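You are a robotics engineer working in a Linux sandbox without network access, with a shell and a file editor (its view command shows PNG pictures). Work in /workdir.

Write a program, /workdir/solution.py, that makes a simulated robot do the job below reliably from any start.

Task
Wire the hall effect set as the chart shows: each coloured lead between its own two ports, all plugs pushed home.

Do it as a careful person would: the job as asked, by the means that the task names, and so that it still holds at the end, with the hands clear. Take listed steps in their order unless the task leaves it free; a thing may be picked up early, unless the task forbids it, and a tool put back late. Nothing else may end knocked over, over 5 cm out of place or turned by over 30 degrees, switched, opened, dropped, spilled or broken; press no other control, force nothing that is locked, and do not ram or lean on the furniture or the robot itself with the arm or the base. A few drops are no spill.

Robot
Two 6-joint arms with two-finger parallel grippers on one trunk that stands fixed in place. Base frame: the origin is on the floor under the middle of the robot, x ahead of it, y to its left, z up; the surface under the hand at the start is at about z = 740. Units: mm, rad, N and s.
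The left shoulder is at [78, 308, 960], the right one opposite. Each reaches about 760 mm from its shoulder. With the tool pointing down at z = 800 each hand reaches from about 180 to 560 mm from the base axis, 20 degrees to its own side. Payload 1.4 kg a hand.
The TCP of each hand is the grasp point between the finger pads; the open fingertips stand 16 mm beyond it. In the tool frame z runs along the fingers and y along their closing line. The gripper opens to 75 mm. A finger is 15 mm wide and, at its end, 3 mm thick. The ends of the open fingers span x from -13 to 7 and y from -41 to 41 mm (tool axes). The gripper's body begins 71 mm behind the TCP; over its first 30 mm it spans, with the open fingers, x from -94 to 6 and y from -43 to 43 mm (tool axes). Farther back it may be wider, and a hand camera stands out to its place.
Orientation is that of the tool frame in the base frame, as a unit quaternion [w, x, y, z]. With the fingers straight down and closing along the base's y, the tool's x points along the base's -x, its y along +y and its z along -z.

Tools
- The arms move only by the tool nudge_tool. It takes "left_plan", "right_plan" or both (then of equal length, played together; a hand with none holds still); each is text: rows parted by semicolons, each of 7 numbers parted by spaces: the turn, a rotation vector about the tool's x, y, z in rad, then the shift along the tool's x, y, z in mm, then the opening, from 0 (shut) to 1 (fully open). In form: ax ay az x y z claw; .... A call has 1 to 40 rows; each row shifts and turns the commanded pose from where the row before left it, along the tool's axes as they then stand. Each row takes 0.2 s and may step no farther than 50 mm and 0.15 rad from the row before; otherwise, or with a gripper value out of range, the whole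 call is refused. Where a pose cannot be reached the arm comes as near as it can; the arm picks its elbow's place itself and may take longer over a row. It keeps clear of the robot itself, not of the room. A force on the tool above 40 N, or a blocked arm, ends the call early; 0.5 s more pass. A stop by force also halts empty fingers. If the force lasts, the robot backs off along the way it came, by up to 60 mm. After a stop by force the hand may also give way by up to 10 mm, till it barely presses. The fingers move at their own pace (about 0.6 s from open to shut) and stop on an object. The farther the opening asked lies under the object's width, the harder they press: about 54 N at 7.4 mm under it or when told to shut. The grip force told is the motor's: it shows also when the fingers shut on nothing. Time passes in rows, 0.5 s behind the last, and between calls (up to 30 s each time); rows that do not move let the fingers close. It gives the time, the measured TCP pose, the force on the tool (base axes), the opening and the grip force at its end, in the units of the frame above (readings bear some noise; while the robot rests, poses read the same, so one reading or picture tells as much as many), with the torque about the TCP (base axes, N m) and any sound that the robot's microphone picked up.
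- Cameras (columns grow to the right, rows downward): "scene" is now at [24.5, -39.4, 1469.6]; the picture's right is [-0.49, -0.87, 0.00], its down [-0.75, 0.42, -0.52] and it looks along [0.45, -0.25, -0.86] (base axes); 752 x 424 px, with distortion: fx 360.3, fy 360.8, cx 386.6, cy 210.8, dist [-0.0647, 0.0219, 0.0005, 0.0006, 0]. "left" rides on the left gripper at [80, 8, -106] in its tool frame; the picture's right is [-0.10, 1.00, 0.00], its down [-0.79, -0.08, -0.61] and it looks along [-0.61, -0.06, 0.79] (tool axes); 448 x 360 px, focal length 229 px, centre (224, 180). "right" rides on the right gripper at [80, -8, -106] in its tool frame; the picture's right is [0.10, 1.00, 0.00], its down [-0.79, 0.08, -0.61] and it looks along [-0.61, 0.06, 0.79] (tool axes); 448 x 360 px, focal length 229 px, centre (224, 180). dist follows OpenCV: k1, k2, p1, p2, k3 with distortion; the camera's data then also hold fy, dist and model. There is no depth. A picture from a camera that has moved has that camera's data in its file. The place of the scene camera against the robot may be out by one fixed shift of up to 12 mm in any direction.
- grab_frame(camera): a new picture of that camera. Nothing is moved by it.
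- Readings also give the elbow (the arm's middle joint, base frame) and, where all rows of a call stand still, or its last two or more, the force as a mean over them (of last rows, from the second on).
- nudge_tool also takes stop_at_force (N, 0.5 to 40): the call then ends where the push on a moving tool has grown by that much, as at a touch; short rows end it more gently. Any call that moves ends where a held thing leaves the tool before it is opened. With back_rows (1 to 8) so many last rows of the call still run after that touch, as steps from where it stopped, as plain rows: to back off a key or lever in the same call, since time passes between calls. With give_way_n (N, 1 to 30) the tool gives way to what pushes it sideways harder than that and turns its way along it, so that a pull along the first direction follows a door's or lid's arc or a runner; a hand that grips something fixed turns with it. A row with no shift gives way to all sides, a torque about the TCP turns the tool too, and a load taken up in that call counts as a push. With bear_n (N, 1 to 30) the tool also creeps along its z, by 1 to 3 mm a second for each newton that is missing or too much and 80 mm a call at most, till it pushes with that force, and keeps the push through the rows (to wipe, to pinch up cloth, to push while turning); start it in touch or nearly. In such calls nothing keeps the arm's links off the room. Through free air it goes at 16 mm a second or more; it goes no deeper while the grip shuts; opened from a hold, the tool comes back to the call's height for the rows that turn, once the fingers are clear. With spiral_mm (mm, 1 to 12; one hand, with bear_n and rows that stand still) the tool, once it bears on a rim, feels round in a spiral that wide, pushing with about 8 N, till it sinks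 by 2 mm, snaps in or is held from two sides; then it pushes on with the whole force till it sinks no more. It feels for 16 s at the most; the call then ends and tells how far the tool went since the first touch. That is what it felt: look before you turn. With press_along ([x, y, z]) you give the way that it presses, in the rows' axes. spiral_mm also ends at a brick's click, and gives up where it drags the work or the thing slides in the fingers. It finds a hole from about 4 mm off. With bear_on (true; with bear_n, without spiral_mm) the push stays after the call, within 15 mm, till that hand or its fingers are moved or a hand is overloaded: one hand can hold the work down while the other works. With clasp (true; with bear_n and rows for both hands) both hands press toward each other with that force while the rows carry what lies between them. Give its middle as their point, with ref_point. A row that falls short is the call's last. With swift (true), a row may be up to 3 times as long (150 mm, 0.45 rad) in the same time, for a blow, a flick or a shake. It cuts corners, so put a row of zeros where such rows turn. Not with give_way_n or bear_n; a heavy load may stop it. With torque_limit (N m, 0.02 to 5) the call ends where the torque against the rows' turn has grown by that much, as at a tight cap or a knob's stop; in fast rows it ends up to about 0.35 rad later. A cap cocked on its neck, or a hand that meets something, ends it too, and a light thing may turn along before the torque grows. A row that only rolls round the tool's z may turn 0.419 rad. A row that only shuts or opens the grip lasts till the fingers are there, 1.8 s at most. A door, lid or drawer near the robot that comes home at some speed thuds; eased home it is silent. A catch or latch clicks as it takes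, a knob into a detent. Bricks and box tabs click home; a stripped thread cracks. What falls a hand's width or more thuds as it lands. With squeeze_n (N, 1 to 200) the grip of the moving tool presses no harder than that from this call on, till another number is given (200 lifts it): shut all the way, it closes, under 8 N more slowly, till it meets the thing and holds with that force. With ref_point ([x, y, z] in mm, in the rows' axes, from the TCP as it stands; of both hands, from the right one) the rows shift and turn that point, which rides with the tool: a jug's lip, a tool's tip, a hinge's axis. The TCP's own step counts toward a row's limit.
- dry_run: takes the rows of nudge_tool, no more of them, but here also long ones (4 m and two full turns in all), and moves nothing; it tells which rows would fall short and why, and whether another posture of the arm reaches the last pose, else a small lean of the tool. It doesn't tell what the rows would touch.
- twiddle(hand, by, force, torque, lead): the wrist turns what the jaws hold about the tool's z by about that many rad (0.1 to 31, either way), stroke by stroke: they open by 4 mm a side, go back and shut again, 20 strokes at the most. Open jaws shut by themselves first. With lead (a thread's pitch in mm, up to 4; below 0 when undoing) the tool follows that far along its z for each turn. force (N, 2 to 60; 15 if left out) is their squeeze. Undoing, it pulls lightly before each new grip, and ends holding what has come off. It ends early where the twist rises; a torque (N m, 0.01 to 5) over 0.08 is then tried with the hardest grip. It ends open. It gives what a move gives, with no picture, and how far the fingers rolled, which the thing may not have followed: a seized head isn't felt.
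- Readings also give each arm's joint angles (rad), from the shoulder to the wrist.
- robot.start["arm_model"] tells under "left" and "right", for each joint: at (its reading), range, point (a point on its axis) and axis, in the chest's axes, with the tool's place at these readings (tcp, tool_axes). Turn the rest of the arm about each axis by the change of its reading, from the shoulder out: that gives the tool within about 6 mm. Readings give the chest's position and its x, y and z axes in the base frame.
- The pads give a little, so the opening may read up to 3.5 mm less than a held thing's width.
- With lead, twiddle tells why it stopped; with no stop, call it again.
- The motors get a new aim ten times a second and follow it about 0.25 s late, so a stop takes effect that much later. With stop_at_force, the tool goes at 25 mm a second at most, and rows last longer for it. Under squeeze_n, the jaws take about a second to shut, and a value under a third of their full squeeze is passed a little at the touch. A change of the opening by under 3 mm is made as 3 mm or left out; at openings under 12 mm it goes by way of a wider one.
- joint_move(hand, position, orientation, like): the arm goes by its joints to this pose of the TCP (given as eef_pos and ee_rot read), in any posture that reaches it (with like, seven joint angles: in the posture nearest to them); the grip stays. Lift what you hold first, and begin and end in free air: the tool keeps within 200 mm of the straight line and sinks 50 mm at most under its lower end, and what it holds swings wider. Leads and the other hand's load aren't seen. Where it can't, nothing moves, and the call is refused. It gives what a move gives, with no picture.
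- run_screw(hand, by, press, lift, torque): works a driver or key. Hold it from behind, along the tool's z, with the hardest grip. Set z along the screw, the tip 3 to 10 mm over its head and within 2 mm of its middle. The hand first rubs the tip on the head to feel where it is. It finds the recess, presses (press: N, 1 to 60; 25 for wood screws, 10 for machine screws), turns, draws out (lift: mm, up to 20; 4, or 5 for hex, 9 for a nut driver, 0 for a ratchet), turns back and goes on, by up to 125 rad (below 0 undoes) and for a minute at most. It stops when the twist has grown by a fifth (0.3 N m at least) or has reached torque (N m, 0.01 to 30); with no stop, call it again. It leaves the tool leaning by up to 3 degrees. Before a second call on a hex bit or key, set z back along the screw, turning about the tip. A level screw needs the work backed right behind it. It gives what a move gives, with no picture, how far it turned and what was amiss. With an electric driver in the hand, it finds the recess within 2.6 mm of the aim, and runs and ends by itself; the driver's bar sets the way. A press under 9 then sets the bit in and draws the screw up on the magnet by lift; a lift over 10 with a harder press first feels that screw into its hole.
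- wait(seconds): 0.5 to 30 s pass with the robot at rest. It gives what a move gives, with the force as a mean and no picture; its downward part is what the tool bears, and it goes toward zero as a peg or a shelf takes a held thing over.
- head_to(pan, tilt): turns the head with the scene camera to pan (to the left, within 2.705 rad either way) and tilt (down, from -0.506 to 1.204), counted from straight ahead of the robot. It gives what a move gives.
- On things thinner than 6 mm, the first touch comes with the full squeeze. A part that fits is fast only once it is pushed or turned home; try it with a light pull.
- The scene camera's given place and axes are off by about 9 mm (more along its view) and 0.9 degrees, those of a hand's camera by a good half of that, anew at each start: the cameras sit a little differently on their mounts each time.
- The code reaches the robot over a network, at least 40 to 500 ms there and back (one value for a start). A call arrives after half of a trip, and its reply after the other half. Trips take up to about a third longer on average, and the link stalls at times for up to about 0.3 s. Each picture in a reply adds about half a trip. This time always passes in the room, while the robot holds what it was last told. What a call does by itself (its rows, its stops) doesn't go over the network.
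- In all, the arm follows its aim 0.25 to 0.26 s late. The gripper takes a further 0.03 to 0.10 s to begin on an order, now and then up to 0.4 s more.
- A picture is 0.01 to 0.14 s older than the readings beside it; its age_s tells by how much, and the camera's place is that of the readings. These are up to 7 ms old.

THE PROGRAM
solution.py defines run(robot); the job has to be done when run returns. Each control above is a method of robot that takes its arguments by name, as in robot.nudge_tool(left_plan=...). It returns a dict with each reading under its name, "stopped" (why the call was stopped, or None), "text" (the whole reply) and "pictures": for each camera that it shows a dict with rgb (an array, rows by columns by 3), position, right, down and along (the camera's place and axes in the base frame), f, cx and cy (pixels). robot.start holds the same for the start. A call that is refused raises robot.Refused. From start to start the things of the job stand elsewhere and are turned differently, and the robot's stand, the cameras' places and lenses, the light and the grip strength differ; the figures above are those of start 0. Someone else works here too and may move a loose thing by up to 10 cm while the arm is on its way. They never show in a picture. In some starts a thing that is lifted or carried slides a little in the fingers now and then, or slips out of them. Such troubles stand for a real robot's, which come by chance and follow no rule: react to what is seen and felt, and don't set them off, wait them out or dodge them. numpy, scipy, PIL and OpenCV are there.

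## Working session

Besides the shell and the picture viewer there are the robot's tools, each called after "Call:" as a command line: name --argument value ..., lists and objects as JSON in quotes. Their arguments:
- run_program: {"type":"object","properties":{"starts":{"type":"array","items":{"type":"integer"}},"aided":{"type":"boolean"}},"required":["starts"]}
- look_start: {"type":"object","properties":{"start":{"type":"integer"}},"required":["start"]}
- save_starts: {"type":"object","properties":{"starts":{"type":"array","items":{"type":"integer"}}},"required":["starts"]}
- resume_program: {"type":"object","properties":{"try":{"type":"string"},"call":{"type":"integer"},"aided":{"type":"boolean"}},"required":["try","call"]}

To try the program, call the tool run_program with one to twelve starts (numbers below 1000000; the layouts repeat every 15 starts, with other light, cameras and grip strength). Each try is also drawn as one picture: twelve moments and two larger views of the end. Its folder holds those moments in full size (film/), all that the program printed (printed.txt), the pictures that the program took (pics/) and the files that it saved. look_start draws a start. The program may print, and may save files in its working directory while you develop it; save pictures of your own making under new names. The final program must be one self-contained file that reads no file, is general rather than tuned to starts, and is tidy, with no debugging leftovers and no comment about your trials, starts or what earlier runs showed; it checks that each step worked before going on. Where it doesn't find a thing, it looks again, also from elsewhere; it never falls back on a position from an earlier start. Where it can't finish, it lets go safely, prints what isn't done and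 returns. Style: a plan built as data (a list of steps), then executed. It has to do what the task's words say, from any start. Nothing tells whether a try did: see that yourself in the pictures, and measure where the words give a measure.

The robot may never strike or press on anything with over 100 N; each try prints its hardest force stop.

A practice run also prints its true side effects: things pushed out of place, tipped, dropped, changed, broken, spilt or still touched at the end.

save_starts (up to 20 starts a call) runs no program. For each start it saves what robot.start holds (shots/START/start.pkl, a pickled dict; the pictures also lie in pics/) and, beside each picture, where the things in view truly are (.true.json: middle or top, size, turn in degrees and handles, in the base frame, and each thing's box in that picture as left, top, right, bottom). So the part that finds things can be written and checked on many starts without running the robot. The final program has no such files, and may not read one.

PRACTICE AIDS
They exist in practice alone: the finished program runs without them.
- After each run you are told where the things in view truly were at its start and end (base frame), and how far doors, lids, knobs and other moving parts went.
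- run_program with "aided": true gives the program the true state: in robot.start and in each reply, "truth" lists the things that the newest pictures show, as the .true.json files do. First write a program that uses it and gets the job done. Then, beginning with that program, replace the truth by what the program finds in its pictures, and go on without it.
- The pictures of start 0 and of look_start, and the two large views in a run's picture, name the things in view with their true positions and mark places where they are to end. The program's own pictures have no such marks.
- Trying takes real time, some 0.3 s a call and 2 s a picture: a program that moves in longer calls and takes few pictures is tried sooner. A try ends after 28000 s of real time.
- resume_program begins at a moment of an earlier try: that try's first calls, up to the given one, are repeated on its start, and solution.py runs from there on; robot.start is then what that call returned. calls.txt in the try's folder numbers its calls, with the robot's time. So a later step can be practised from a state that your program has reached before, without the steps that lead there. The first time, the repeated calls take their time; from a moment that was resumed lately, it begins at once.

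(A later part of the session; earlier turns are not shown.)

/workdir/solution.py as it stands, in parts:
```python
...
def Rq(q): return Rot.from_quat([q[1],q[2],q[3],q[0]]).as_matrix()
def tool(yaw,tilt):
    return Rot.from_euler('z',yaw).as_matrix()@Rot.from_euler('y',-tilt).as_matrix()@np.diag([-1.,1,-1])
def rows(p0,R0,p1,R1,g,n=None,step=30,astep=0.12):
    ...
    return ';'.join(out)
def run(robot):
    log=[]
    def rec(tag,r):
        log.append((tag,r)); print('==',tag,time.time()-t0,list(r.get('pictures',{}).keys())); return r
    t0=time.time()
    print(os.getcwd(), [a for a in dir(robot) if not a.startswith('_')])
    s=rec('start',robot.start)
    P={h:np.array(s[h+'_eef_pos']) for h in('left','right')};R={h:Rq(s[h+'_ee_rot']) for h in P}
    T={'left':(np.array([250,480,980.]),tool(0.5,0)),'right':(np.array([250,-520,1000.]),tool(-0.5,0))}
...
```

Call:
run_program --starts '[0]' --aided true

```text
start 0: the program ran to its end; ended at 31 s after 19 calls; force stops 0; side effects: none; picture: runs/002_start0/film.png
truly, at the start (base frame, mm): blue lead middle [335.0, 130.0, 743.0]; blue plug middle [448.0, 176.0, 745.0], turned -88.0 degrees; blue plug middle [450.0, 91.0, 745.0], turned -88.0 degrees; red lead middle [342.0, 29.0, 743.0]; red plug middle [463.0, 48.0, 745.0], turned -101.0 degrees; red plug middle [446.0, -35.0, 745.0], turned -101.0 degrees; white lead middle [318.0, -25.0, 743.0]; white plug middle [436.0, 4.0, 745.0], turned -97.0 degrees; white plug middle [426.0, -81.0, 745.0], turned -97.0 degrees; black lead middle [395.0, -143.0, 743.0]; black plug middle [510.0, -101.0, 745.0], turned -91.0 degrees; black plug middle [509.0, -186.0, 745.0], turned -91.0 degrees; yellow lead middle [289.0, -243.0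, 743.0]; yellow plug middle [408.0, -271.0, 745.0], turned -124.0 degrees; yellow plug middle [361.0, -342.0, 746.0], turned -123.0 degrees; green lead middle [376.0, -367.0, 743.0]
truly, at the end (base frame, mm): blue lead middle [335.0, 130.0, 743.0]; blue plug middle [448.0, 176.0, 745.0], turned -88.0 degrees; blue plug middle [450.0, 91.0, 745.0], turned -88.0 degrees; red lead middle [342.0, 29.0, 743.0]; red plug middle [463.0, 48.0, 745.0], turned -101.0 degrees; red plug middle [446.0, -35.0, 745.0], turned -101.0 degrees; white lead middle [318.0, -25.0, 743.0]; white plug middle [436.0, 4.0, 745.0], turned -97.0 degrees; white plug middle [426.0, -81.0, 745.0], turned -97.0 degrees; black lead middle [395.0, -143.0, 743.0]; black plug middle [510.0, -101.0, 745.0], turned -91.0 degrees; black plug middle [509.0, -186.0, 745.0], turned -91.0 degrees; yellow lead middle [289.0, -243.0, 743.0]; yellow plug middle [408.0, -271.0, 745.0], turned -124.0 degrees; yellow plug middle [361.0, -342.0, 746.0], turned -123.0 degrees; green lead middle [376.0, -367.0, 743.0]
1.0 None 14.4
== go 10.628718137741089 []
left [480.   0. 830.] [485.8, -3.4, 817.3] [-0.92  0.13 -0.74] [11.1, -7.4, -1.0] 0.0 None 15.5
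== go 13.111311912536621 []
left [300. 350. 950.] [308.8, 350.4, 945.0] [ 1.03 -0.8   1.49] [4.9, -0.2, 0.2] 74.9 None 19.0
== go 14.82594108581543 []
right [ 400. -300.  900.] [396.9, -299.3, 909.1] [0.63 0.24 1.04] [-0.9, -0.8, 3.6] 74.9 None 21.8
== go 16.1804940700531 []
right [ 480. -320.  810.] [468.7, -315.0, 811.7] [ 0.31  1.52 -0.41] [-7.4, 1.7, 0.4] 74.9 None 23.5
== go 17.172127962112427 []
right [ 480. -220.  810.] [477.1, -219.3, 815.3] [ 0.64 -0.12  1.63] [-8.4, -2.7, 0.1] 74.9 None 25.0
== go 18.16160011291504 []
right [ 480. -120.  810.] [483.7, -116.9, 818.1] [ 1.45 -1.51  1.65] [-7.8, -3.8, 0.9] 74.9 None 26.4
== go 19.273270845413208 []
right [ 450. -120.  950.] [450.7, -120.1, 944.4] [-0.17  2.04  0.79] [6.6, 2.8, 1.7] 74.9 None 28.1
== wait 20.236470222473145 []
time: 29.3
left_eef_pos: [305.9, 351.2, 945.4]
left_ee_rot: [0.002, -0.005, 1.0, 0.007]
left_force: [4.1, -0.2, -0.6]
left_mean force: [3.77, -0.65, -0.31]
left_moment: [0.09, -0.11, 0.07]
left_grip_width: 74.9
left_gripper_force: 0.0
left_joint angles: [-0.169, 0.089, 0.0, 1.869, 1.178, 1.585, -0.161]
left_elbow: [102.9, 307.3, 1223.0]
right_eef_pos: [450.9, -121.3, 944.1]
right_ee_rot: [0.328, -0.006, 0.945, -0.002]
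right_force: [5.0, 2.4, 1.8]
right_mean force: [6.33, 2.65, 1.88]
right_moment: [-0.01, 0.12, 0.08]
right_grip_width: 74.9
right_gripper_force: 0.1
right_joint angles: [0.508, 0.232, 0.0, 1.796, 0.511, 1.878, 0.398]
right_elbow: [130.1, -261.1, 1217.1]
chest position: [-0.2, 0.2, 960.0]
chest axes: [[1.0, 0.0, 0.0], [0.0, 1.0, 0.0], [0.0, 0.0, 1.0]]
head pan, tilt: [-0.152, 0.901]
== jm 21.060757160186768 []
time: 30.6
left_eef_pos: [305.8, 351.2, 945.4]
left_ee_rot: [0.002, -0.005, 1.0, 0.007]
left_force: [2.8, -0.8, 0.3]
left_moment: [0.1, -0.11, 0.1]
left_grip_width: 74.9
left_gripper_force: 0.0
left_joint angles: [-0.169, 0.089, 0.0, 1.869, 1.178, 1.585, -0.161]
left_elbow: [102.9, 307.3, 1223.0]
right_eef_pos: [363.3, -305.1, 951.0]
right_ee_rot: [0.193, 0.022, 0.981, -0.018]
right_force: [5.3, 0.4, 1.5]
right_moment: [-0.04, -0.14, -0.12]
right_grip_width: 74.9
right_gripper_force: 0.1
right_joint angles: [0.0, -0.063, 0.0, 2.007, 0.812, 1.614, 0.038]
right_elbow: [62.9, -299.9, 1223.1]
chest position: [-0.2, 0.2, 960.0]
chest axes: [[1.0, -0.0001, 0.0], [0.0001, 1.0, 0.0], [0.0, 0.0, 1.0]]
head pan, tilt: [-0.152, 0.901]
```

```bash
cd /workdir; ls runs/002_start0 runs/002_start0/pics | head -70 | tr '\n' ' '; cat runs/002_start0/calls.txt | cut -c1-150; grep -v -E '^(left_|right_|chest|head)' runs/002_start0/printed.txt | cut -c1-700
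```

```text
runs/002_start0: calls.txt film film.png log.pkl pics printed.txt solution.py  runs/002_start0/pics: 000_left.json 000_left.png 000_right.json 000_right.png 000_scene.json 000_scene.png 003_scene.json 003_scene.png 1 3.0 s nudge_tool
2 4.5 s head_to
3 4.7 s grab_frame
4 5.7 s nudge_tool
5 6.7 s nudge_tool
6 6.8 s dry_run
7 9.8 s nudge_tool
8 11.3 s nudge_tool
9 12.4 s nudge_tool
10 14.4 s nudge_tool
11 15.5 s nudge_tool
12 19.0 s nudge_tool
13 21.8 s nudge_tool
14 23.5 s nudge_tool
15 25.0 s nudge_tool
16 26.4 s nudge_tool
17 28.1 s nudge_tool
18 29.3 s wait
19 30.6 s joint_move
/workdir/runs/002_start0 ['Refused', 'start']
== start 5.435943603515625e-05 ['scene', 'right', 'left']
== park 2.0008649826049805 []
time: 3.0
left joints allow a turn about the tool's z of: [1.92, -2.443]
right joints allow a turn about the tool's z of: [2.443, -1.745]
dict_keys(['stopped', 'text', 'time', 'left_eef_pos', 'left_ee_rot', 'left_force', 'left_moment', 'left_grip_width', 'left_gripper_force', 'left_joint angles', 'left_elbow', 'right_eef_pos', 'right_ee_rot', 'right_force', 'right_moment', 'right_grip_width', 'right_gripper_force', 'right_joint angles', 'right_elbow', "left joints allow a turn about the tool's z of", "right joints allow a turn about the tool's z of", 'chest position', 'chest axes', 'head pan, tilt', 'truth', 'pictures'])
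[{'name': 'blue lead', 'centre': [335.0, 130.0, 743.0], 'corners': [[424.0, 90.0, 745.0], [422.0, 175.0, 745.0], [271.0, 155.0, 742.0], [284.0, 94.0, 742.0]], 'top_z': 745.0}, {'name': 'blue plug', 'centre': [448.0, 176.0, 745.0], 'size': [11.0, 11.0, 56.0], 'yaw': -88.0, 'tilt': 90, 'foot_top_z': [740.0, 751.0]}, {'name': 'blue plug', 'centre': [450.0, 91.0, 745.0], 'size': [11.0, 11.0, 56.0], 'yaw': -88.0, 'tilt': 90, 'foot_top_z': [740.0, 751.0]}, {'name': 'red lead', 'centre': [342.0, 29.0, 743.0], 'corners': [[437.0, 54.0, 745.0], [297.0, 73.0, 742.0], [278.0, 7.0, 745.0], [420.0, -30.0, 745.0]], 'top_z': 745.0}, {'name': 'red plug', 'centre': [463.0, 48.0, 745.0], 'size': [11.0, 11.0, 
== head 2.9187417030334473 []
time: 4.5
== scene 3.611204147338867 ['scene']
taken
dict_keys(['stopped', 'text', 'taken', 'truth', 'pictures'])
== zero 4.146481037139893 []
time: 5.7
left joints allow a turn about the tool's z of: [1.92, -2.443]
== zero 4.750826120376587 []
[247.3, 479.2, 985.4] [250.6, -519.4, 1000.6]
== dry 4.9573516845703125 []
{'stopped': None, 'text': "left hand would fall short: row 6, 7, 8 (row 6: the arm can't take that pose from this posture; short by 48.0 mm and 0.017 rad; no clear posture reaches the last pose from here)", 'left hand would fall short': "row 6, 7, 8 (row 6: the arm can't take that pose from this posture; short by 48.0 mm and 0.017 rad; no clear posture reaches the last pose from here)", 'truth': [{'name': 'blue lead', 'centre': [335.0, 130.0, 743.0], 'corners': [[424.0, 90.0, 745.0], [422.0, 175.0, 745.0], [271.0, 155.0, 742.0], [284.0, 94.0, 742.0]], 'top_z': 745.0}, {'name': 'blue plug', 'centre': [448.0, 176.0, 745.0], 'size': [11.0, 11.0, 56.0], 'yaw': -88.0, 'tilt': 90, 'foot_top_z': [7
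== go 6.826614141464233 []
left [400. 200. 900.] [385.6, 202.9, 898.5] [-0.5   2.33 -1.14] [-6.5, 2.5, -1.7] 74.9 None 9.8
== go 8.001411199569702 []
left [480. 160. 820.] [467.3, 165.5, 822.4] [-0.26  1.75 -0.51] [-6.8, 3.2, -0.2] 74.9 None 11.3
== go 8.710948705673218 []
left [500. 160. 790.] [486.0, 161.2, 792.5] [ 0.04  2.11 -0.23] [-7.9, 3.2, 1.4] 23.2 None 12.4
== go 9.91416311264038 []
left [500.   0. 790.] [505.7, -6.6, 801.8] [-2.19 -1.73 -1.43] [-11.3, 9.4, 0.8] 11.0 None 14.4
== go 10.628718137741089 []
left [480.   0. 830.] [485.8, -3.4, 817.3] [-0.92  0.13 -0.74] [11.1, -7.4, -1.0] 0.0 None 15.5
== go 13.111311912536621 []
left [300. 350. 950.] [308.8, 350.4, 945.0] [ 1.03 -0.8   1.49] [4.9, -0.2, 0.2] 74.9 None 19.0
== go 14.82594108581543 []
right [ 400. -300.  900.] [396.9, -299.3, 909.1] [0.63 0.24 1.04] [-0.9, -0.8, 3.6] 74.9 None 21.8
== go 16.1804940700531 []
right [ 480. -320.  810.] [468.7, -315.0, 811.7] [ 0.31  1.52 -0.41] [-7.4, 1.7, 0.4] 74.9 None 23.5
== go 17.172127962112427 []
right [ 480. -220.  810.] [477.1, -219.3, 815.3] [ 0.64 -0.12  1.63] [-8.4, -2.7, 0.1] 74.9 None 25.0
== go 18.16160011291504 []
right [ 480. -120.  810.] [483.7, -116.9, 818.1] [ 1.45 -1.51  1.65] [-7.8, -3.8, 0.9] 74.9 None 26.4
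== go 19.273270845413208 []
right [ 450. -120.  950.] [450.7, -120.1, 944.4] [-0.17  2.04  0.79] [6.6, 2.8, 1.7] 74.9 None 28.1
== wait 20.236470222473145 []
time: 29.3
== jm 21.060757160186768 []
time: 30.6
```

```bash
cd /workdir; python3 - <<'EOF'
import re
s=open('solution.py').read()
head=s[:s.index('def run(robot)')]
open('common.py','w').write(head+'''
class X:
    def __init__(s,robot):
        s.r=robot; st=robot.start; s.log=[('start',st)]; s.last=st
        s.P={h:np.array(st[h+'_eef_pos']) for h in('left','right')};s.R={h:Rq(st[h+'_ee_rot']) for h in s.P}
    def rec(s,tag,r):
        s.log.append((tag,r))
        if 'time' in r: s.last=r
        return r
    def go(s,h,p,Rn,g,n=None,**kw):
        p=np.array(p,float)
        r=s.r.nudge_tool(**{h+'_plan':rows(s.P[h],s.R[h],p,Rn,g,n=n)},**kw)
        s.P[h],s.R[h]=p,Rn
        s.rec(('go',h,p,Rn),r)
        print(h,p.round(1),(np.array(r[h+'_eef_pos'])-p).round(1),np.degrees(Rot.from_matrix(Rq(r[h+'_ee_rot'])@Rn.T).as_rotvec()).round(2),r[h+'_force'],r[h+'_grip_width'],r['stopped'],r['time'])
        return r
    def pic(s,c):
        r=s.r.grab_frame(camera=c); r['state']=s.last; s.rec(('pic',c),r); return r['pictures'][c]
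    def save(s): pickle.dump(s.log,open('log.pkl','wb'))
''')
EOF
cat common.py > solution.py; cat >> solution.py <<'EOF'
def run(robot):
    x=X(robot)
    x.go('left',[250,480,980.],tool(0.5,0),1); x.go('right',[250,-520,1000.],tool(-0.5,0),1)
    x.rec('head',robot.head_to(pan=-0.15,tilt=0.9)); x.pic('scene')
    x.rec('head',robot.head_to(pan=-0.15,tilt=0.6)); x.pic('scene')
    for p,t,g in [([400,200,900],.35,1),([480,160,820],.35,1),([520,160,790],.35,.3),([520,0,790],.35,.15),([480,0,830],.0,0)]:
        x.go('left',p,tool(0,t),g); x.pic('left')
    x.go('left',[300,350,950],tool(0,0.0),1)
    for p,t,g in [([400,-300,900],.35,1),([500,-320,800],.35,1),([500,-220,800],.35,.3),([500,-120,800],.35,.15),([500,-100,800],.6,.15),([450,-120,950],.7,1),([500,-100,1000],1.0,1)]:
        x.go('right',p,tool(0,t),g); x.pic('right')
    x.go('right',[480,-200,830],tool(0,.35),1)
    x.pic('scene')
    for ax in range(3):
        for sg in (1,-1,-1,1):
            for k in range(6):
                d=np.zeros(3); d[ax]=sg*3
                x.go('right',x.P['right']+d,x.R['right'],1)
    x.save()
EOF
```

```text
(no output)
```

Call:
run_program --starts '[0]' --aided true

```text
start 0: the program ran to its end; ended at 103 s after 105 calls; force stops 0; side effects: none; picture: runs/003_start0/film.png
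truly, at the start (base frame, mm): blue lead middle [335.0, 130.0, 743.0]; blue plug middle [448.0, 176.0, 745.0], turned -88.0 degrees; blue plug middle [450.0, 91.0, 745.0], turned -88.0 degrees; red lead middle [342.0, 29.0, 743.0]; red plug middle [463.0, 48.0, 745.0], turned -101.0 degrees; red plug middle [446.0, -35.0, 745.0], turned -101.0 degrees; white lead middle [318.0, -25.0, 743.0]; white plug middle [436.0, 4.0, 745.0], turned -97.0 degrees; white plug middle [426.0, -81.0, 745.0], turned -97.0 degrees; black lead middle [395.0, -143.0, 743.0]; black plug middle [510.0, -101.0, 745.0], turned -91.0 degrees; black plug middle [509.0, -186.0, 745.0], turned -91.0 degrees; yellow lead middle [289.0, -243.0, 743.0]; yellow plug middle [408.0, -271.0, 745.0], turned -124.0 degrees; yellow plug middle [361.0, -342.0, 746.0], turned -123.0 degrees; green lead middle [376.0, -367.0, 743.0]
truly, at the end (base frame, mm): blue plug middle [448.0, 176.0, 745.0], turned -88.0 degrees; blue plug middle [450.0, 91.0, 745.0], turned -88.0 degrees; red lead middle [342.0, 29.0, 743.0]; red plug middle [463.0, 48.0, 745.0], turned -101.0 degrees; red plug middle [446.0, -35.0, 745.0], turned -101.0 degrees; white lead middle [318.0, -25.0, 743.0]; white plug middle [436.0, 4.0, 745.0], turned -97.0 degrees; white plug middle [426.0, -81.0, 745.0], turned -97.0 degrees; black lead middle [395.0, -143.0, 743.0]; black plug middle [510.0, -101.0, 745.0], turned -91.0 degrees; black plug middle [509.0, -186.0, 745.0], turned -91.0 degrees; yellow lead middle [289.0, -243.0, 743.0]; yellow plug middle [408.0, -271.0, 745.0], turned -124.0 degrees; yellow plug middle [361.0, -342.0, 746.0], turned -123.0 degrees; green lead middle [376.0, -367.0, 743.0]; green plug middle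 [495.0, -340.0, 745.0], turned -97.0 degrees
480. -203.  830.] [ 2.5 -4.6  3.3] [-0.6  -0.68  0.13] [-1.2, -0.3, 1.3] 74.9 None 80.3
right [ 480. -200.  830.] [ 1.6 -3.8  3.3] [-0.4  -0.68  0.28] [-2.0, -1.6, 1.6] 74.9 None 81.3
right [ 480. -200.  833.] [ 1.6 -3.6  0.5] [-0.38 -0.68  0.17] [-1.8, -1.9, -1.3] 74.9 None 82.2
right [ 480. -200.  836.] [ 1.5 -3.4 -2.2] [-0.38 -0.68  0.17] [-2.8, -2.0, -1.4] 74.9 None 83.0
right [ 480. -200.  839.] [-0.7 -4.  -5.2] [-0.49 -0.1   0.15] [-3.8, -2.5, -0.8] 74.9 None 83.9
right [ 480. -200.  842.] [-1.9 -4.4 -7.5] [-0.62  0.24  0.24] [-4.5, -1.3, -2.6] 74.9 None 84.8
right [ 480. -200.  845.] [-1.  -4.  -8.3] [-0.62  0.24  0.24] [-3.1, -2.1, -2.0] 74.9 None 85.8
right [ 480. -200.  848.] [ -2.1  -4.2 -10.4] [-0.72  0.6   0.11] [-2.9, -2.2, -2.9] 74.9 None 86.6
right [ 480. -200.  845.] [-2.3 -4.1 -7.5] [-0.6   0.71  0.13] [-3.2, -0.7, -2.1] 74.9 None 87.7
right [ 480. -200.  842.] [-2.2 -4.  -4.6] [-0.6   0.71  0.13] [-1.7, -1.6, -1.1] 74.9 None 88.6
right [ 480. -200.  839.] [-2.1 -3.9 -1.8] [-0.6   0.71  0.13] [-2.0, -1.7, -0.3] 74.9 None 89.5
right [ 480. -200.  836.] [-2.1 -4.1  1. ] [-0.6   0.71  0.13] [-0.4, -1.3, 0.2] 74.9 None 90.4
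right [ 480. -200.  833.] [-1.8 -4.   3.8] [-0.6   0.6   0.13] [0.6, -0.1, 0.6] 74.9 None 91.3
right [ 480. -200.  830.] [ 0.  -3.3  6.8] [-0.62  0.13  0.24] [1.5, -0.4, 1.6] 74.9 None 92.2
right [ 480. -200.  827.] [ 1.2 -2.9  9.4] [-0.51 -0.23  0.26] [2.1, -0.4, 2.8] 74.9 None 93.1
right [ 480. -200.  824.] [ 2.8 -2.4 12.1] [-0.4  -0.68  0.28] [1.0, -0.5, 3.9] 74.9 None 94.0
right [ 480. -200.  821.] [ 2.8 -2.5 13.4] [-0.27 -0.68  0.19] [-0.8, -0.9, 3.4] 74.9 None 94.9
right [ 480. -200.  818.] [ 3.8 -2.1 14. ] [-0.27 -0.81  0.19] [-0.6, -0.4, 3.4] 74.9 None 95.8
right [ 480. -200.  815.] [ 3.9 -1.9 14.5] [-0.27 -0.93  0.19] [-0.3, 0.1, 3.9] 74.9 None 96.8
right [ 480. -200.  812.] [ 3.8 -2.2 14.1] [-0.27 -0.81  0.19] [-0.2, -0.6, 3.0] 74.9 None 97.7
right [ 480. -200.  815.] [ 4.1 -2.  11.3] [-0.27 -0.93  0.19] [1.0, -1.2, 2.5] 74.9 None 98.6
right [ 480. -200.  818.] [ 4.  -2.1  8.4] [-0.27 -0.93  0.19] [-0.9, -1.0, 2.1] 74.9 None 99.5
right [ 480. -200.  821.] [ 3.9 -2.1  5.6] [-0.27 -0.93  0.19] [0.2, -0.5, 0.2] 74.9 None 100.4
right [ 480. -200.  824.] [ 3.9 -1.8  3. ] [-0.27 -0.93  0.19] [-1.1, -1.8, -0.3] 74.9 None 101.3
right [ 480. -200.  827.] [ 3.9 -1.8  0.2] [-0.27 -0.93  0.19] [-1.7, -0.9, -1.0] 74.9 None 102.2
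right [ 480. -200.  830.] [ 2.8 -2.  -2.8] [-0.4  -0.68  0.28] [-1.9, -1.5, -1.2] 74.9 None 103.1
```

```bash
cd /workdir; head -66 runs/003_start0/printed.txt | sed 's/74.9 None//' | cut -c1-110; ls runs/003_start0/pics/*.png | xargs -n1 basename | tr '\n' ' '; cat > mont.py <<'EOF'
import sys,cv2,numpy as np
def mont(ims,cols,out,scale=1):
    h=max(i.shape[0] for i in ims);w=max(i.shape[1] for i in ims)
    rows=(len(ims)+cols-1)//cols
    M=np.zeros((rows*h,cols*w,3),np.uint8)
    for k,i in enumerate(ims): M[k//cols*h:k//cols*h+i.shape[0],k%cols*w:k%cols*w+i.shape[1]]=i
    if scale!=1: M=cv2.resize(M,None,fx=scale,fy=scale,interpolation=cv2.INTER_CUBIC if scale>1 else cv2.INTER_AREA)
    cv2.imwrite(out,M)
if __name__=='__main__':
    out,cols,scale=sys.argv[1],int(sys.argv[2]),float(sys.argv[3])
    ims=[]
    for f in sys.argv[4:]:
        i=cv2.imread(f)
        if i.shape[:2]==(360,448): i=i[::-1,::-1].copy()
        cv2.putText(i,f.split('/')[-1][:-4],(2,12),0,0.4,(0,255,255),1)
        ims.append(i)
    mont(ims,cols,out,scale)
EOF
python3 mont.py v/a.png 4 1 $(ls runs/003_start0/pics/*.png | grep -v scene | tail -12)
```

```text
left [250. 480. 980.] [-3.8 -0.5  6.2] [ 0.64  0.75 -1.69] [2.0, 0.7, 3.7]  1.6
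right [ 250. -520. 1000.] [ 2.  -1.5  0.1] [-1.34 -1.08 -0.79] [-4.6, 5.2, -3.8]  4.3
left [400. 200. 900.] [-14.6   1.9  -1.7] [-0.29  2.45 -0.98] [-6.1, 2.5, -1.1]  10.8
left [480. 160. 820.] [-11.5   4.9   2. ] [-0.24  1.86 -0.62] [-8.3, 3.3, 0.3]  12.6
left [520. 160. 790.] [-11.8  -3.7   4.7] [-0.34  1.17 -0.06] [-9.1, 1.6, 0.5] 23.2 None 13.9
left [520.   0. 790.] [ 6.2 -6.7 12.9] [-2.28 -1.98 -1.57] [-12.4, 9.7, 0.6] 11.0 None 16.1
left [480.   0. 830.] [ 32.7  -4.  -11.5] [ -0.8  -15.4   -0.69] [-6.0, 2.9, 2.0] 0.0 None 17.5
left [300. 350. 950.] [ 12.8   3.  -64.7] [  1.15 -13.32   1.84] [5.8, -0.1, 0.2]  21.4
right [ 400. -300.  900.] [-2.5  1.4  9. ] [0.88 0.02 0.97] [0.2, -0.7, 2.2]  24.1
right [ 500. -320.  800.] [-10.1   4.1   2.4] [ 0.42  1.19 -0.39] [-7.1, 1.3, 1.3]  26.0
right [ 500. -220.  800.] [-2.4  0.6  7. ] [ 0.78 -0.23  1.53] [-8.3, -1.8, 1.1] 23.2 None 27.8
right [ 500. -120.  800.] [4.7 3.8 9.3] [ 1.36 -1.85  1.52] [-9.1, -4.0, 0.6] 11.0 None 29.6
right [ 500. -100.  800.] [-10.7  -4.3 -16. ] [-1.14  4.47  0.97] [8.1, 3.5, -2.5] 11.0 None 31.1
right [ 450. -120.  950.] [ 8.7  3.  -5.3] [ 0.96 -0.13  0.72] [4.5, 1.3, -2.1]  33.4
right [ 500. -100. 1000.] [ -8.8  -3.2 -25.5] [-0.92  4.68  0.02] [0.7, -1.1, -2.3]  35.0
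right [ 480. -200.  830.] [2.8 0.5 4.9] [-0.57 -2.09 -1.38] [-7.7, -2.4, -0.8]  37.4
right [ 483. -200.  830.] [1.5 1.9 7.6] [-0.2  -2.09 -0.85] [-9.1, -1.9, 0.7]  38.5
right [ 486. -200.  830.] [2.  2.4 7. ] [-0.22 -2.09 -0.74] [-9.2, -1.0, 0.2]  39.4
right [ 489. -200.  830.] [1.8 3.  6.9] [-0.22 -2.09 -0.74] [-9.9, -1.2, -0.1]  40.3
right [ 492. -200.  830.] [1.6 2.6 7.5] [-0.22 -2.09 -0.74] [-9.3, -1.2, 0.9]  41.2
right [ 495. -200.  830.] [0.8 2.1 7.1] [-0.22 -1.96 -0.74] [-9.9, -2.3, -0.5]  42.3
right [ 498. -200.  830.] [1.3 2.3 7.7] [-0.24 -2.09 -0.62] [-9.3, -2.2, -0.9]  43.2
right [ 495. -200.  830.] [4.  2.2 7.8] [-0.24 -1.96 -0.62] [-3.7, -0.5, 1.1]  44.2
right [ 492. -200.  830.] [7.  2.3 7.8] [-0.33 -1.96 -0.76] [2.9, 1.2, 1.6]  45.1
right [ 489. -200.  830.] [5.6 1.3 4.2] [-0.46 -1.15 -0.66] [4.0, 2.9, 0.3]  46.0
right [ 486. -200.  830.] [ 1.1 -0.3 -1.6] [-0.8   0.02 -0.72] [5.5, 1.5, -0.1]  46.9
right [ 483. -200.  830.] [-1.6 -1.4 -5.8] [-1.05  0.94 -0.65] [6.1, 2.4, -0.6]  47.8
right [ 480. -200.  830.] [ -4.2  -2.1 -10. ] [-1.18  1.86 -0.56] [7.6, 2.1, -1.2]  48.7
right [ 477. -200.  830.] [ -5.9  -3.  -13. ] [-1.29  2.45 -0.58] [8.9, 1.8, -1.3]  49.6
right [ 474. -200.  830.] [ -4.1  -2.8 -12.3] [-1.29  2.33 -0.58] [8.6, 3.0, -2.0]  50.5
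right [ 471. -200.  830.] [ -3.7  -3.1 -11.7] [-1.31  2.33 -0.47] [9.5, 1.9, -1.8]  51.4
right [ 468. -200.  830.] [ -4.3  -3.8 -11.7] [-1.31  2.45 -0.47] [9.0, 2.9, -2.3]  52.3
right [ 465. -200.  830.] [ -4.6  -4.1 -10.8] [-1.31  2.45 -0.47] [8.6, 3.3, -2.2]  53.2
right [ 462. -200.  830.] [ -4.8  -4.6 -11.8] [-1.45  2.56 -0.37] [8.4, 2.2, -1.5]  54.1
right [ 465. -200.  830.] [ -7.4  -4.7 -11.8] [-1.31  2.45 -0.47] [4.6, 0.4, -2.1]  55.0
right [ 468. -200.  830.] [-10.4  -4.9 -12. ] [-1.31  2.45 -0.47] [-0.4, -0.5, -2.5]  56.0
right [ 471. -200.  830.] [-8.4 -4.3 -8.8] [-1.07  1.64 -0.54] [-3.0, -1.3, -1.9]  56.9
right [ 474. -200.  830.] [-5.  -3.2 -4.3] [-0.84  0.71 -0.5 ] [-4.2, 0.4, -0.7]  57.8
right [ 477. -200.  830.] [-4.2 -2.6 -1.4] [-0.71  0.02 -0.59] [-6.7, -2.1, -1.3]  58.6
right [ 480. -200.  830.] [-0.3 -1.2  3.9] [-0.35 -1.15 -0.64] [-7.1, -1.2, 0.3]  59.6
right [ 480. -197.  830.] [ 0.5 -2.5  4.6] [-0.39 -1.26 -0.42] [-7.7, -1.9, 0.4]  60.5
right [ 480. -194.  830.] [ 1.5 -4.5  5.5] [-0.39 -1.26 -0.42] [-8.5, -3.7, 0.4]  61.4
right [ 480. -191.  830.] [ 2.4 -4.5  7.1] [-0.23 -1.62 -0.04] [-8.7, -3.6, -0.4]  62.3
right [ 480. -188.  830.] [ 2.4 -4.3  6.4] [-0.27 -1.51  0.19] [-8.8, -2.3, 0.4]  63.2
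right [ 480. -185.  830.] [ 2.3 -4.4  6.6] [-0.15 -1.51  0.21] [-8.5, -2.8, 0.3]  64.1
right [ 480. -182.  830.] [ 2.1 -2.7  7.1] [-0.06 -1.51  0.34] [-8.2, -3.2, 0.3]  65.0
right [ 480. -185.  830.] [ 2.5 -0.5  7. ] [-0.04 -1.51  0.23] [-6.0, -2.4, 1.2]  65.9
right [ 480. -188.  830.] [2.8 0.7 7.2] [-0.02 -1.51  0.11] [-3.9, -1.2, 0.7]  66.8
right [ 480. -191.  830.] [2.9 3.2 7.3] [ 0.   -1.51  0.  ] [-3.9, 0.1, 1.6]  67.7
right [ 480. -194.  830.] [3.4 3.9 7.4] [ 0.04 -1.51 -0.23] [-4.0, 0.1, 1.1]  68.6
right [ 480. -197.  830.] [4.4 3.7 7.2] [ 0.01 -1.51 -0.7 ] [-2.1, 0.9, 0.8]  69.5
right [ 480. -200.  830.] [5.2 3.  7.1] [-0.11 -1.51 -0.72] [-0.2, 1.1, 1.6]  70.4
right [ 480. -203.  830.] [5.7 3.2 7.3] [-0.35 -1.51 -0.64] [-0.9, 0.0, 0.7]  71.3
right [ 480. -206.  830.] [6.3 2.9 7.2] [-0.33 -1.51 -0.76] [1.2, 1.6, 1.7]  72.2
right [ 480. -209.  830.] [5.3 3.  6.1] [-0.33 -1.26 -0.76] [2.5, 1.7, 1.8]  73.1
right [ 480. -212.  830.] [5.4 2.6 5.7] [-0.44 -1.15 -0.78] [3.3, 2.2, 1.4]  74.0
right [ 480. -215.  830.] [3.7 2.1 3.8] [-0.44 -0.68 -0.78] [3.4, 2.3, 0.6]  74.9
right [ 480. -218.  830.] [4.1 2.7 3.9] [-0.58 -0.68 -0.68] [3.9, 2.1, 0.8]  75.8
right [ 480. -215.  830.] [3.9 0.1 3.8] [-0.46 -0.68 -0.66] [2.6, 1.1, 0.6]  76.7
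right [ 480. -212.  830.] [ 3.5 -1.4  3.7] [-0.5  -0.68 -0.44] [2.6, 0.4, 1.2]  77.6
right [ 480. -209.  830.] [ 3.4 -3.3  3.4] [-0.52 -0.68 -0.33] [-0.2, -0.1, 0.9]  78.5
right [ 480. -206.  830.] [ 2.9 -4.   3.5] [-0.43 -0.68 -0.19] [0.8, -0.5, 0.8]  79.4
right [ 480. -203.  830.] [ 2.5 -4.6  3.3] [-0.6  -0.68  0.13] [-1.2, -0.3, 1.3]  80.3
right [ 480. -200.  830.] [ 1.6 -3.8  3.3] [-0.4  -0.68  0.28] [-2.0, -1.6, 1.6]  81.3
right [ 480. -200.  833.] [ 1.6 -3.6  0.5] [-0.38 -0.68  0.17] [-1.8, -1.9, -1.3]  82.2
right [ 480. -200.  836.] [ 1.5 -3.4 -2.2] [-0.38 -0.68  0.17] [-2.8, -2.0, -1.4]  83.0
000_left.png 000_right.png 000_scene.png 005_scene.png 007_scene.png 009_left.png 011_left.png 014_left.png 016_left.png 018_left.png 022_right.png 024_right.png 027_right.png 029_right.png 031_right.png 034_right.png 036_right.png 038_scene.png 
```

View /workdir/v/a.png

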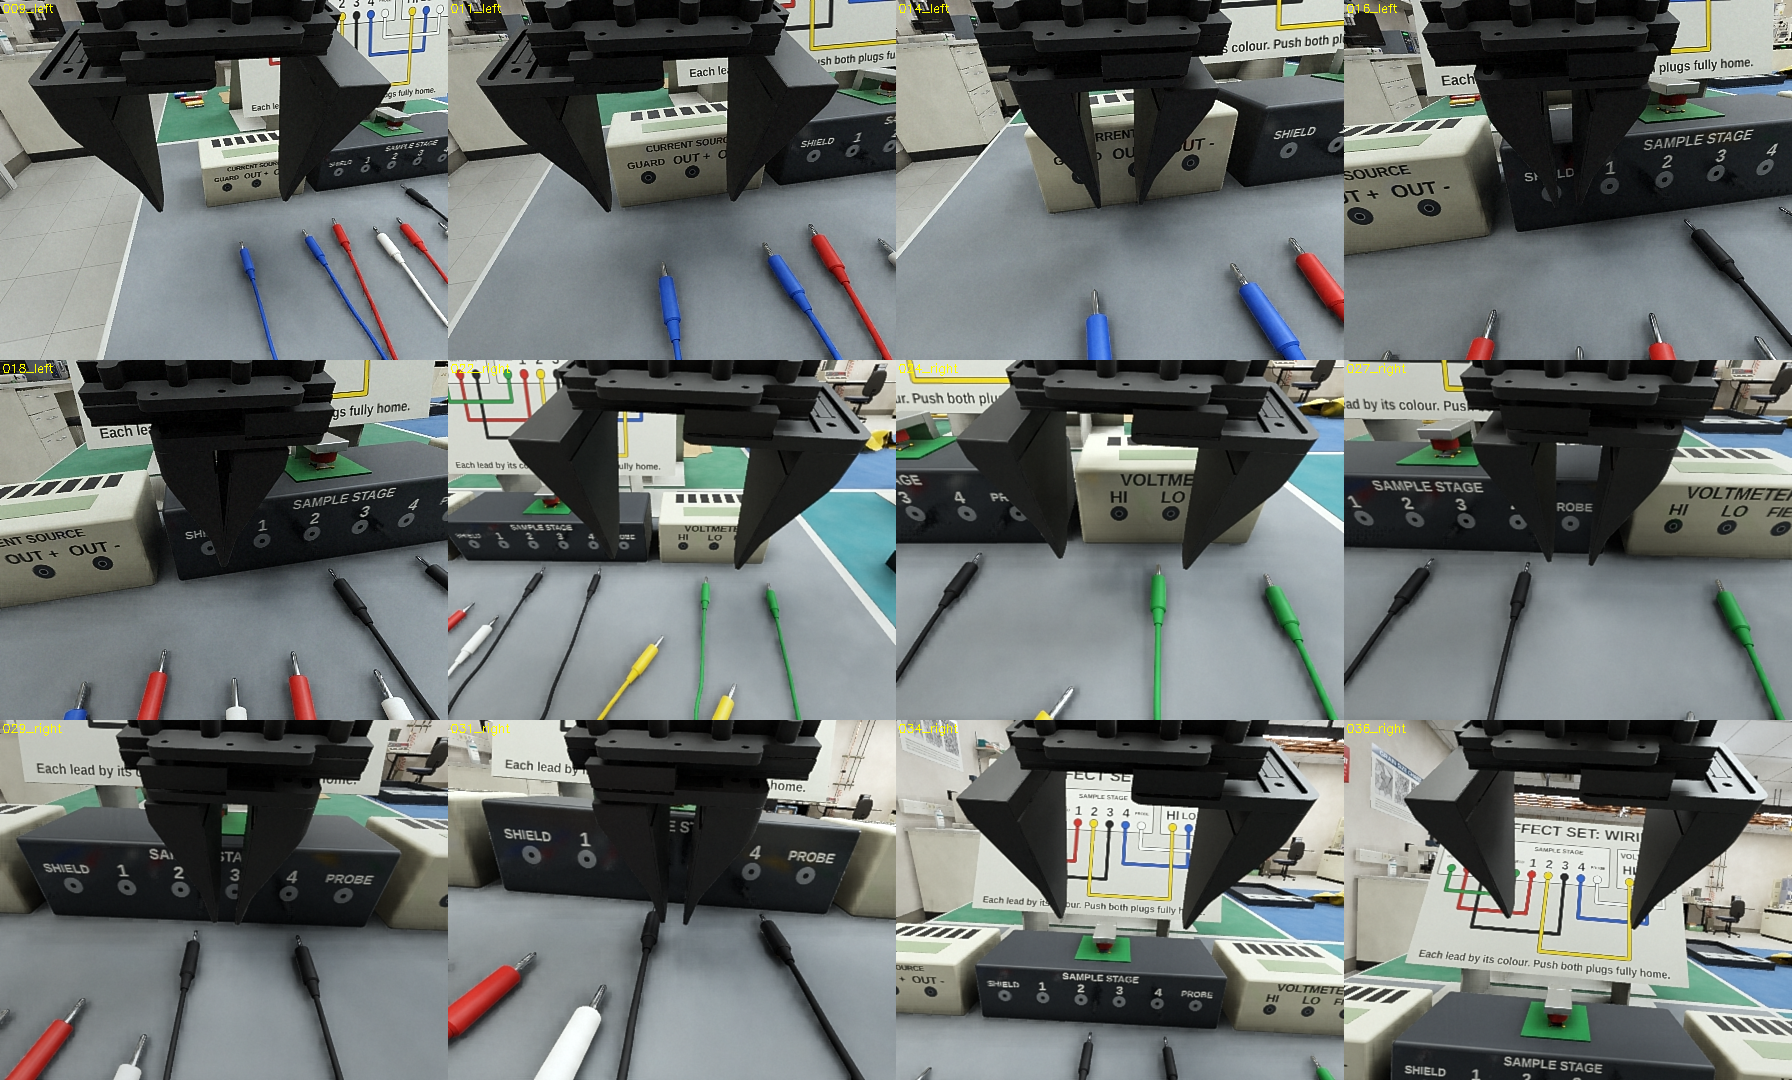

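```bash
cd /workdir
python3 - <<'EOF'
import pickle,numpy as np
from scipy.spatial.transform import Rotation as Rot
L=pickle.load(open('runs/003_start0/log.pkl','rb'))
std=set(L[0][1].keys())
for i,(t,r) in enumerate(L):
    if t[0]=='go':
        ex={k:v for k,v in r.items() if k not in std and 'allow' not in k}
        if ex: print(i,t[1:3],ex,r[t[1]+'_joint angles'])
am=L[0][1]['arm_model']
def fk(h,q):
    m=am[h];R=np.eye(3);t=np.zeros(3);ax=[];pt=[]
    for j in (0,1,3,4,5,6):
        a=np.array(m['axis'][j]);a/=np.linalg.norm(a);p=np.array(m['point'][j])
        ax.append(R@a);pt.append(R@p+t)
        Rj=Rot.from_rotvec(a*(q[j]-m['at'][j])).as_matrix()
        t=t+R@(p-Rj@p);R=R@Rj
    p=R@np.array(m['tcp'])+t
    J=np.array([np.r_[np.cross(a,p-o),a] for a,o in zip(ax,pt)]).T
    return p+[0,0,960],R@np.array(m['tool_axes']).T,J
def Rq(q): return Rot.from_quat([q[1],q[2],q[3],q[0]]).as_matrix()
np.set_printoptions(suppress=True,linewidth=200,precision=2)
D=[];T=[]
for i,(t,r) in enumerate(L):
    if t[0]=='go':
        h=t[1];q=r[h+'_joint angles'];p,R,J=fk(h,q)
        pm=np.array(r[h+'_eef_pos']);Rm=Rq(r[h+'_ee_rot'])
        dq=np.linalg.solve(J,np.r_[t[2]-pm,Rot.from_matrix(t[3]@Rm.T).as_rotvec()])
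        tau=-J.T@np.r_[np.array(r[h+'_force'])/1000,r[h+'_moment']]
        if i<40 or i%3==0: print(i,h[0],(p-pm).round(1),(dq*1000).round(1),tau)
        if h=='right': D.append(dq);T.append(tau)
D=np.array(D);T=np.array(T)
for j in range(6):
    c=np.polyfit(D[:,j],T[:,j],1);print(j,c,np.std(T[:,j]-np.polyval(c,D[:,j])),D[:,j].min()*1e3,D[:,j].max()*1e3)
EOF
```

```text
15 ('left', array([480.,   0., 830.])) {'left hand out of reach, approached as far as the arm can': "row 2 (row 2: the arm can't take that pose from this posture; short by 15.0 mm and 0.087 rad)"} [0.59, 1.332, 0.0, 0.319, 1.257, 1.705, 0.562]
1 l [0.5 0.1 0.2] [ -6.6  11.   10.9 -24.2 -17.1  22.8] [-0.31  0.69  1.1   0.17 -0.02  0.07]
2 r [-0.1 -0.1  0.1] [ -1.   17.7 -17.2  29.4  -2.9 -14.6] [ 0.07 -0.63 -2.21 -1.42  0.13 -0.15]
7 l [-0.5  0.  -0.4] [  2.   17.7 -23.7 -32.3  22.2  13.3] [ 0.08 -0.91 -2.56 -1.78 -0.02  0.23]
9 l [ 0.1  0.3 -0.1] [  8.4  23.7 -26.6 -25.3  19.5  14.2] [ 0.15 -1.25 -3.22 -2.29 -0.01  0.21]
11 l [-0.4  0.5 -0.5] [-11.2  30.2 -31.6 -17.4   8.2 -13.4] [-0.55 -1.39 -3.18 -2.29  0.25  0.03]
13 l [-0.1  0.2 -0.2] [  1.6  36.2 -29.   47.7  22.8  22.9] [ 0.63 -1.99 -3.87 -3.59 -0.18  0.46]
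15 l [-0.1 -0.2  0.1] [  -16.2  1426.8 -2961.   1769.2  -135.1    28.1] [-0.58  0.26 -0.66 -1.42  0.09  0.19]
17 l [ 0.2  0.  -0.1] [  18.8   61.5 -348.6  519.6   21.4  -18.7] [-0.23  0.62  2.12  1.54  0.13 -0.09]
18 r [ 0.1  0.4 -0. ] [  4.6  18.4  16.  -35.1  21.7  15. ] [ 0.16  0.56  0.53 -0.01 -0.01  0.07]
20 r [0.3 0.5 0.5] [ -6.4  23.2 -25.5 -18.4   1.9 -14.6] [-0.37 -0.74 -2.46 -1.83  0.21 -0.15]
22 r [ 0.  -0.1  0.5] [  3.7  25.3 -13.4  -4.5  22.4  24.2] [-0.04 -0.86 -2.81 -2.03  0.05  0.2 ]
24 r [0.3 0.1 0.2] [  1.1  26.  -14.6  30.1  18.6  22.6] [-0.01 -1.12 -3.12 -2.25  0.01  0.26]
26 r [-0.3  0.1 -0.2] [  6.  -41.1  26.7 -61.2  26.4  12.6] [-0.03  0.24  2.43  1.68  0.16 -0.04]
28 r [0.1 0.1 0. ] [ 12.2 -28.4  10.5  31.7  25.6  12.1] [ 0.22 -0.64  0.66  0.91  0.07 -0.07]
30 r [0.3 0.4 0.4] [  5.5 -31.3 -10.4 -44.5  23.5 -19.3] [ 0.58 -1.16 -1.01 -0.45 -0.01  0.03]
32 r [0.5 0.3 0.1] [ -8.4  21.5 -20.4  29.2 -29.3 -23.6] [ 0.35 -1.18 -2.87 -1.81 -0.16  0.01]
34 r [-0.1  0.2  0.2] [ -9.4  30.8 -23.7  25.7 -20.4 -18.1] [ 0.02 -0.68 -2.85 -2.02 -0.04 -0.04]
35 r [0.1 0.5 0.3] [-10.2  27.7 -21.8  26.9 -20.3 -16.9] [-0.44 -0.92 -2.98 -2.06  0.13 -0.02]
36 r [-0.3 -0.4 -0.5] [-11.6  27.8 -22.6  27.4 -20.7 -18.3] [-0.41 -1.12 -3.29 -2.23  0.11 -0.02]
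37 r [-0.1 -0.  -0. ] [-10.7  29.8 -23.5  26.5 -20.4 -17.5] [-0.31 -0.59 -2.76 -2.01  0.06 -0.05]
38 r [-0.1  0.  -0.3] [ -9.7  30.7 -26.5  26.4 -19.4 -16.8] [ 0.11 -1.35 -3.49 -2.34 -0.09  0.01]
39 r [ 0.3  0.4 -0.1] [-10.1  31.5 -26.1  27.7 -19.6 -14.9] [ 0.13 -1.42 -3.35 -2.2  -0.08 -0.01]
42 r [ 0.1  0.2 -0.1] [ -5.4  -0.7  15.8   1.3 -17.8 -11.5] [-0.78  0.69  1.63  1.1   0.23 -0.17]
45 r [0.1 0.2 0.5] [ -2.7 -30.4  11.2 -18.2 -15.3  -8.3] [-0.09  0.47  2.36  1.73  0.02 -0.11]
48 r [-0.  -0.1 -0.1] [ -0.2 -41.2  21.4 -25.8 -14.1  -4.4] [ 0.19  0.5   2.89  2.14 -0.14 -0.09]
51 r [0.1 0.2 0.1] [  2.3 -40.2  18.1 -27.5 -14.   -0.2] [-0.09  0.52  2.67  1.94 -0.02 -0.05]
54 r [-0.3 -0.  -0.2] [  0.3  -9.9 -19.2  -3.7 -13.3  -5.4] [ 0.25 -1.24 -1.7  -0.89 -0.17  0.08]
57 r [ 0.4 -0.4  0. ] [ -2.3  21.5 -21.2  16.9 -14.9  -9. ] [-0.09 -0.67 -2.32 -1.6  -0.01 -0.03]
60 r [-0.1  0.2 -0.4] [  7.4  27.4 -18.9  18.9  -7.9  10.2] [ 0.57 -1.2  -3.23 -2.14 -0.28  0.21]
63 r [0.  0.  0.2] [  4.5  26.2 -16.9  17.   -4.   12.7] [ 0.35 -0.8  -2.79 -1.94 -0.14  0.18]
66 r [0.  0.1 0. ] [-8.4 18.1 -2.7  9.4 -9.6 -5.4] [-0.45  0.3  -0.75 -0.73  0.13 -0.03]
69 r [-0.1  0.2  0.2] [ -7.9   9.7  10.3   3.6 -15.1 -16.1] [-0.37  0.71  0.5   0.12  0.09 -0.15]
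72 r [ 0.1 -0.4 -0.2] [ -9.1   4.2  15.8  -1.5 -17.8 -17.2] [-0.38  1.08  1.45  0.74  0.11 -0.17]
75 r [ 0.5 -0.2  0.5] [ -9.9  -2.8  19.7  -8.8 -19.1 -16.2] [-0.42  0.81  1.64  1.    0.11 -0.2 ]
78 r [ 0.4 -0.2  0.2] [  4.6   3.7   6.8  -0.6 -11.2   2.9] [ 0.02  0.31  0.14 -0.04 -0.1   0.04]
81 r [-0.1 -0.1  0.2] [ 6.1 10.9 -5.4  5.6 -5.2 13.6] [ 0.43  0.35 -0.39 -0.51 -0.2   0.13]
84 r [-0.   0.2 -0.3] [  5.5  -3.1 -18.1  21.6  -5.5  10.5] [ 0.6  -0.76 -1.59 -0.95 -0.27  0.19]
87 r [-0.4 -0.2 -0.4] [  4.7 -16.  -17.5  21.2  -7.1   9.4] [ 0.57 -1.46 -1.79 -0.77 -0.27  0.17]
90 r [ 0.3 -0.2  0.5] [  5.   -3.8   0.4 -10.4  -4.6   9.2] [ 0.43 -0.45 -0.92 -0.61 -0.19  0.17]
93 r [-0.1 -0.4 -0. ] [  3.7   9.9  14.  -27.8  -6.9  10.8] [ 0.27  0.65  0.72  0.21 -0.12  0.07]
96 r [0.1 0.4 0. ] [  4.6  22.5  19.9 -31.1  -4.2   9.9] [ 0.23  1.16  0.45 -0.22 -0.13  0.12]
99 r [0.3 0.4 0.6] [  4.2  22.9  22.1 -31.4  -4.8   9.8] [ 0.18  1.06  0.55 -0.09 -0.11  0.1 ]
102 r [0.2 0.3 0.1] [ 3.8  9.4  6.3 -0.2 -5.3  9.6] [ 0.15  0.15  0.14  0.09 -0.07  0.1 ]
105 r [-0.1 -0.1 -0.1] [ 2.5 -4.9 -6.6 22.2 -6.4 10.3] [ 0.37 -0.67 -0.97 -0.46 -0.18  0.14]
0 [37.32  0.05] 0.2613833768876254 -11.608292189532596 12.16817423887383
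1 [-4.34 -0.07] 0.8252202240497565 -41.18756771504127 31.473367848705468
2 [105.89  -0.35] 0.720204946106749 -26.464594439647993 26.723191030496462
3 [-38.78  -0.32] 0.9315997800150082 -61.1518826149873 31.66147161845928
4 [-0.69 -0.05] 0.13619146056174253 -29.259680432250736 26.444984232992695
5 [7.82 0.02] 0.07157888288732617 -23.647194923121894 24.232769800421813
```

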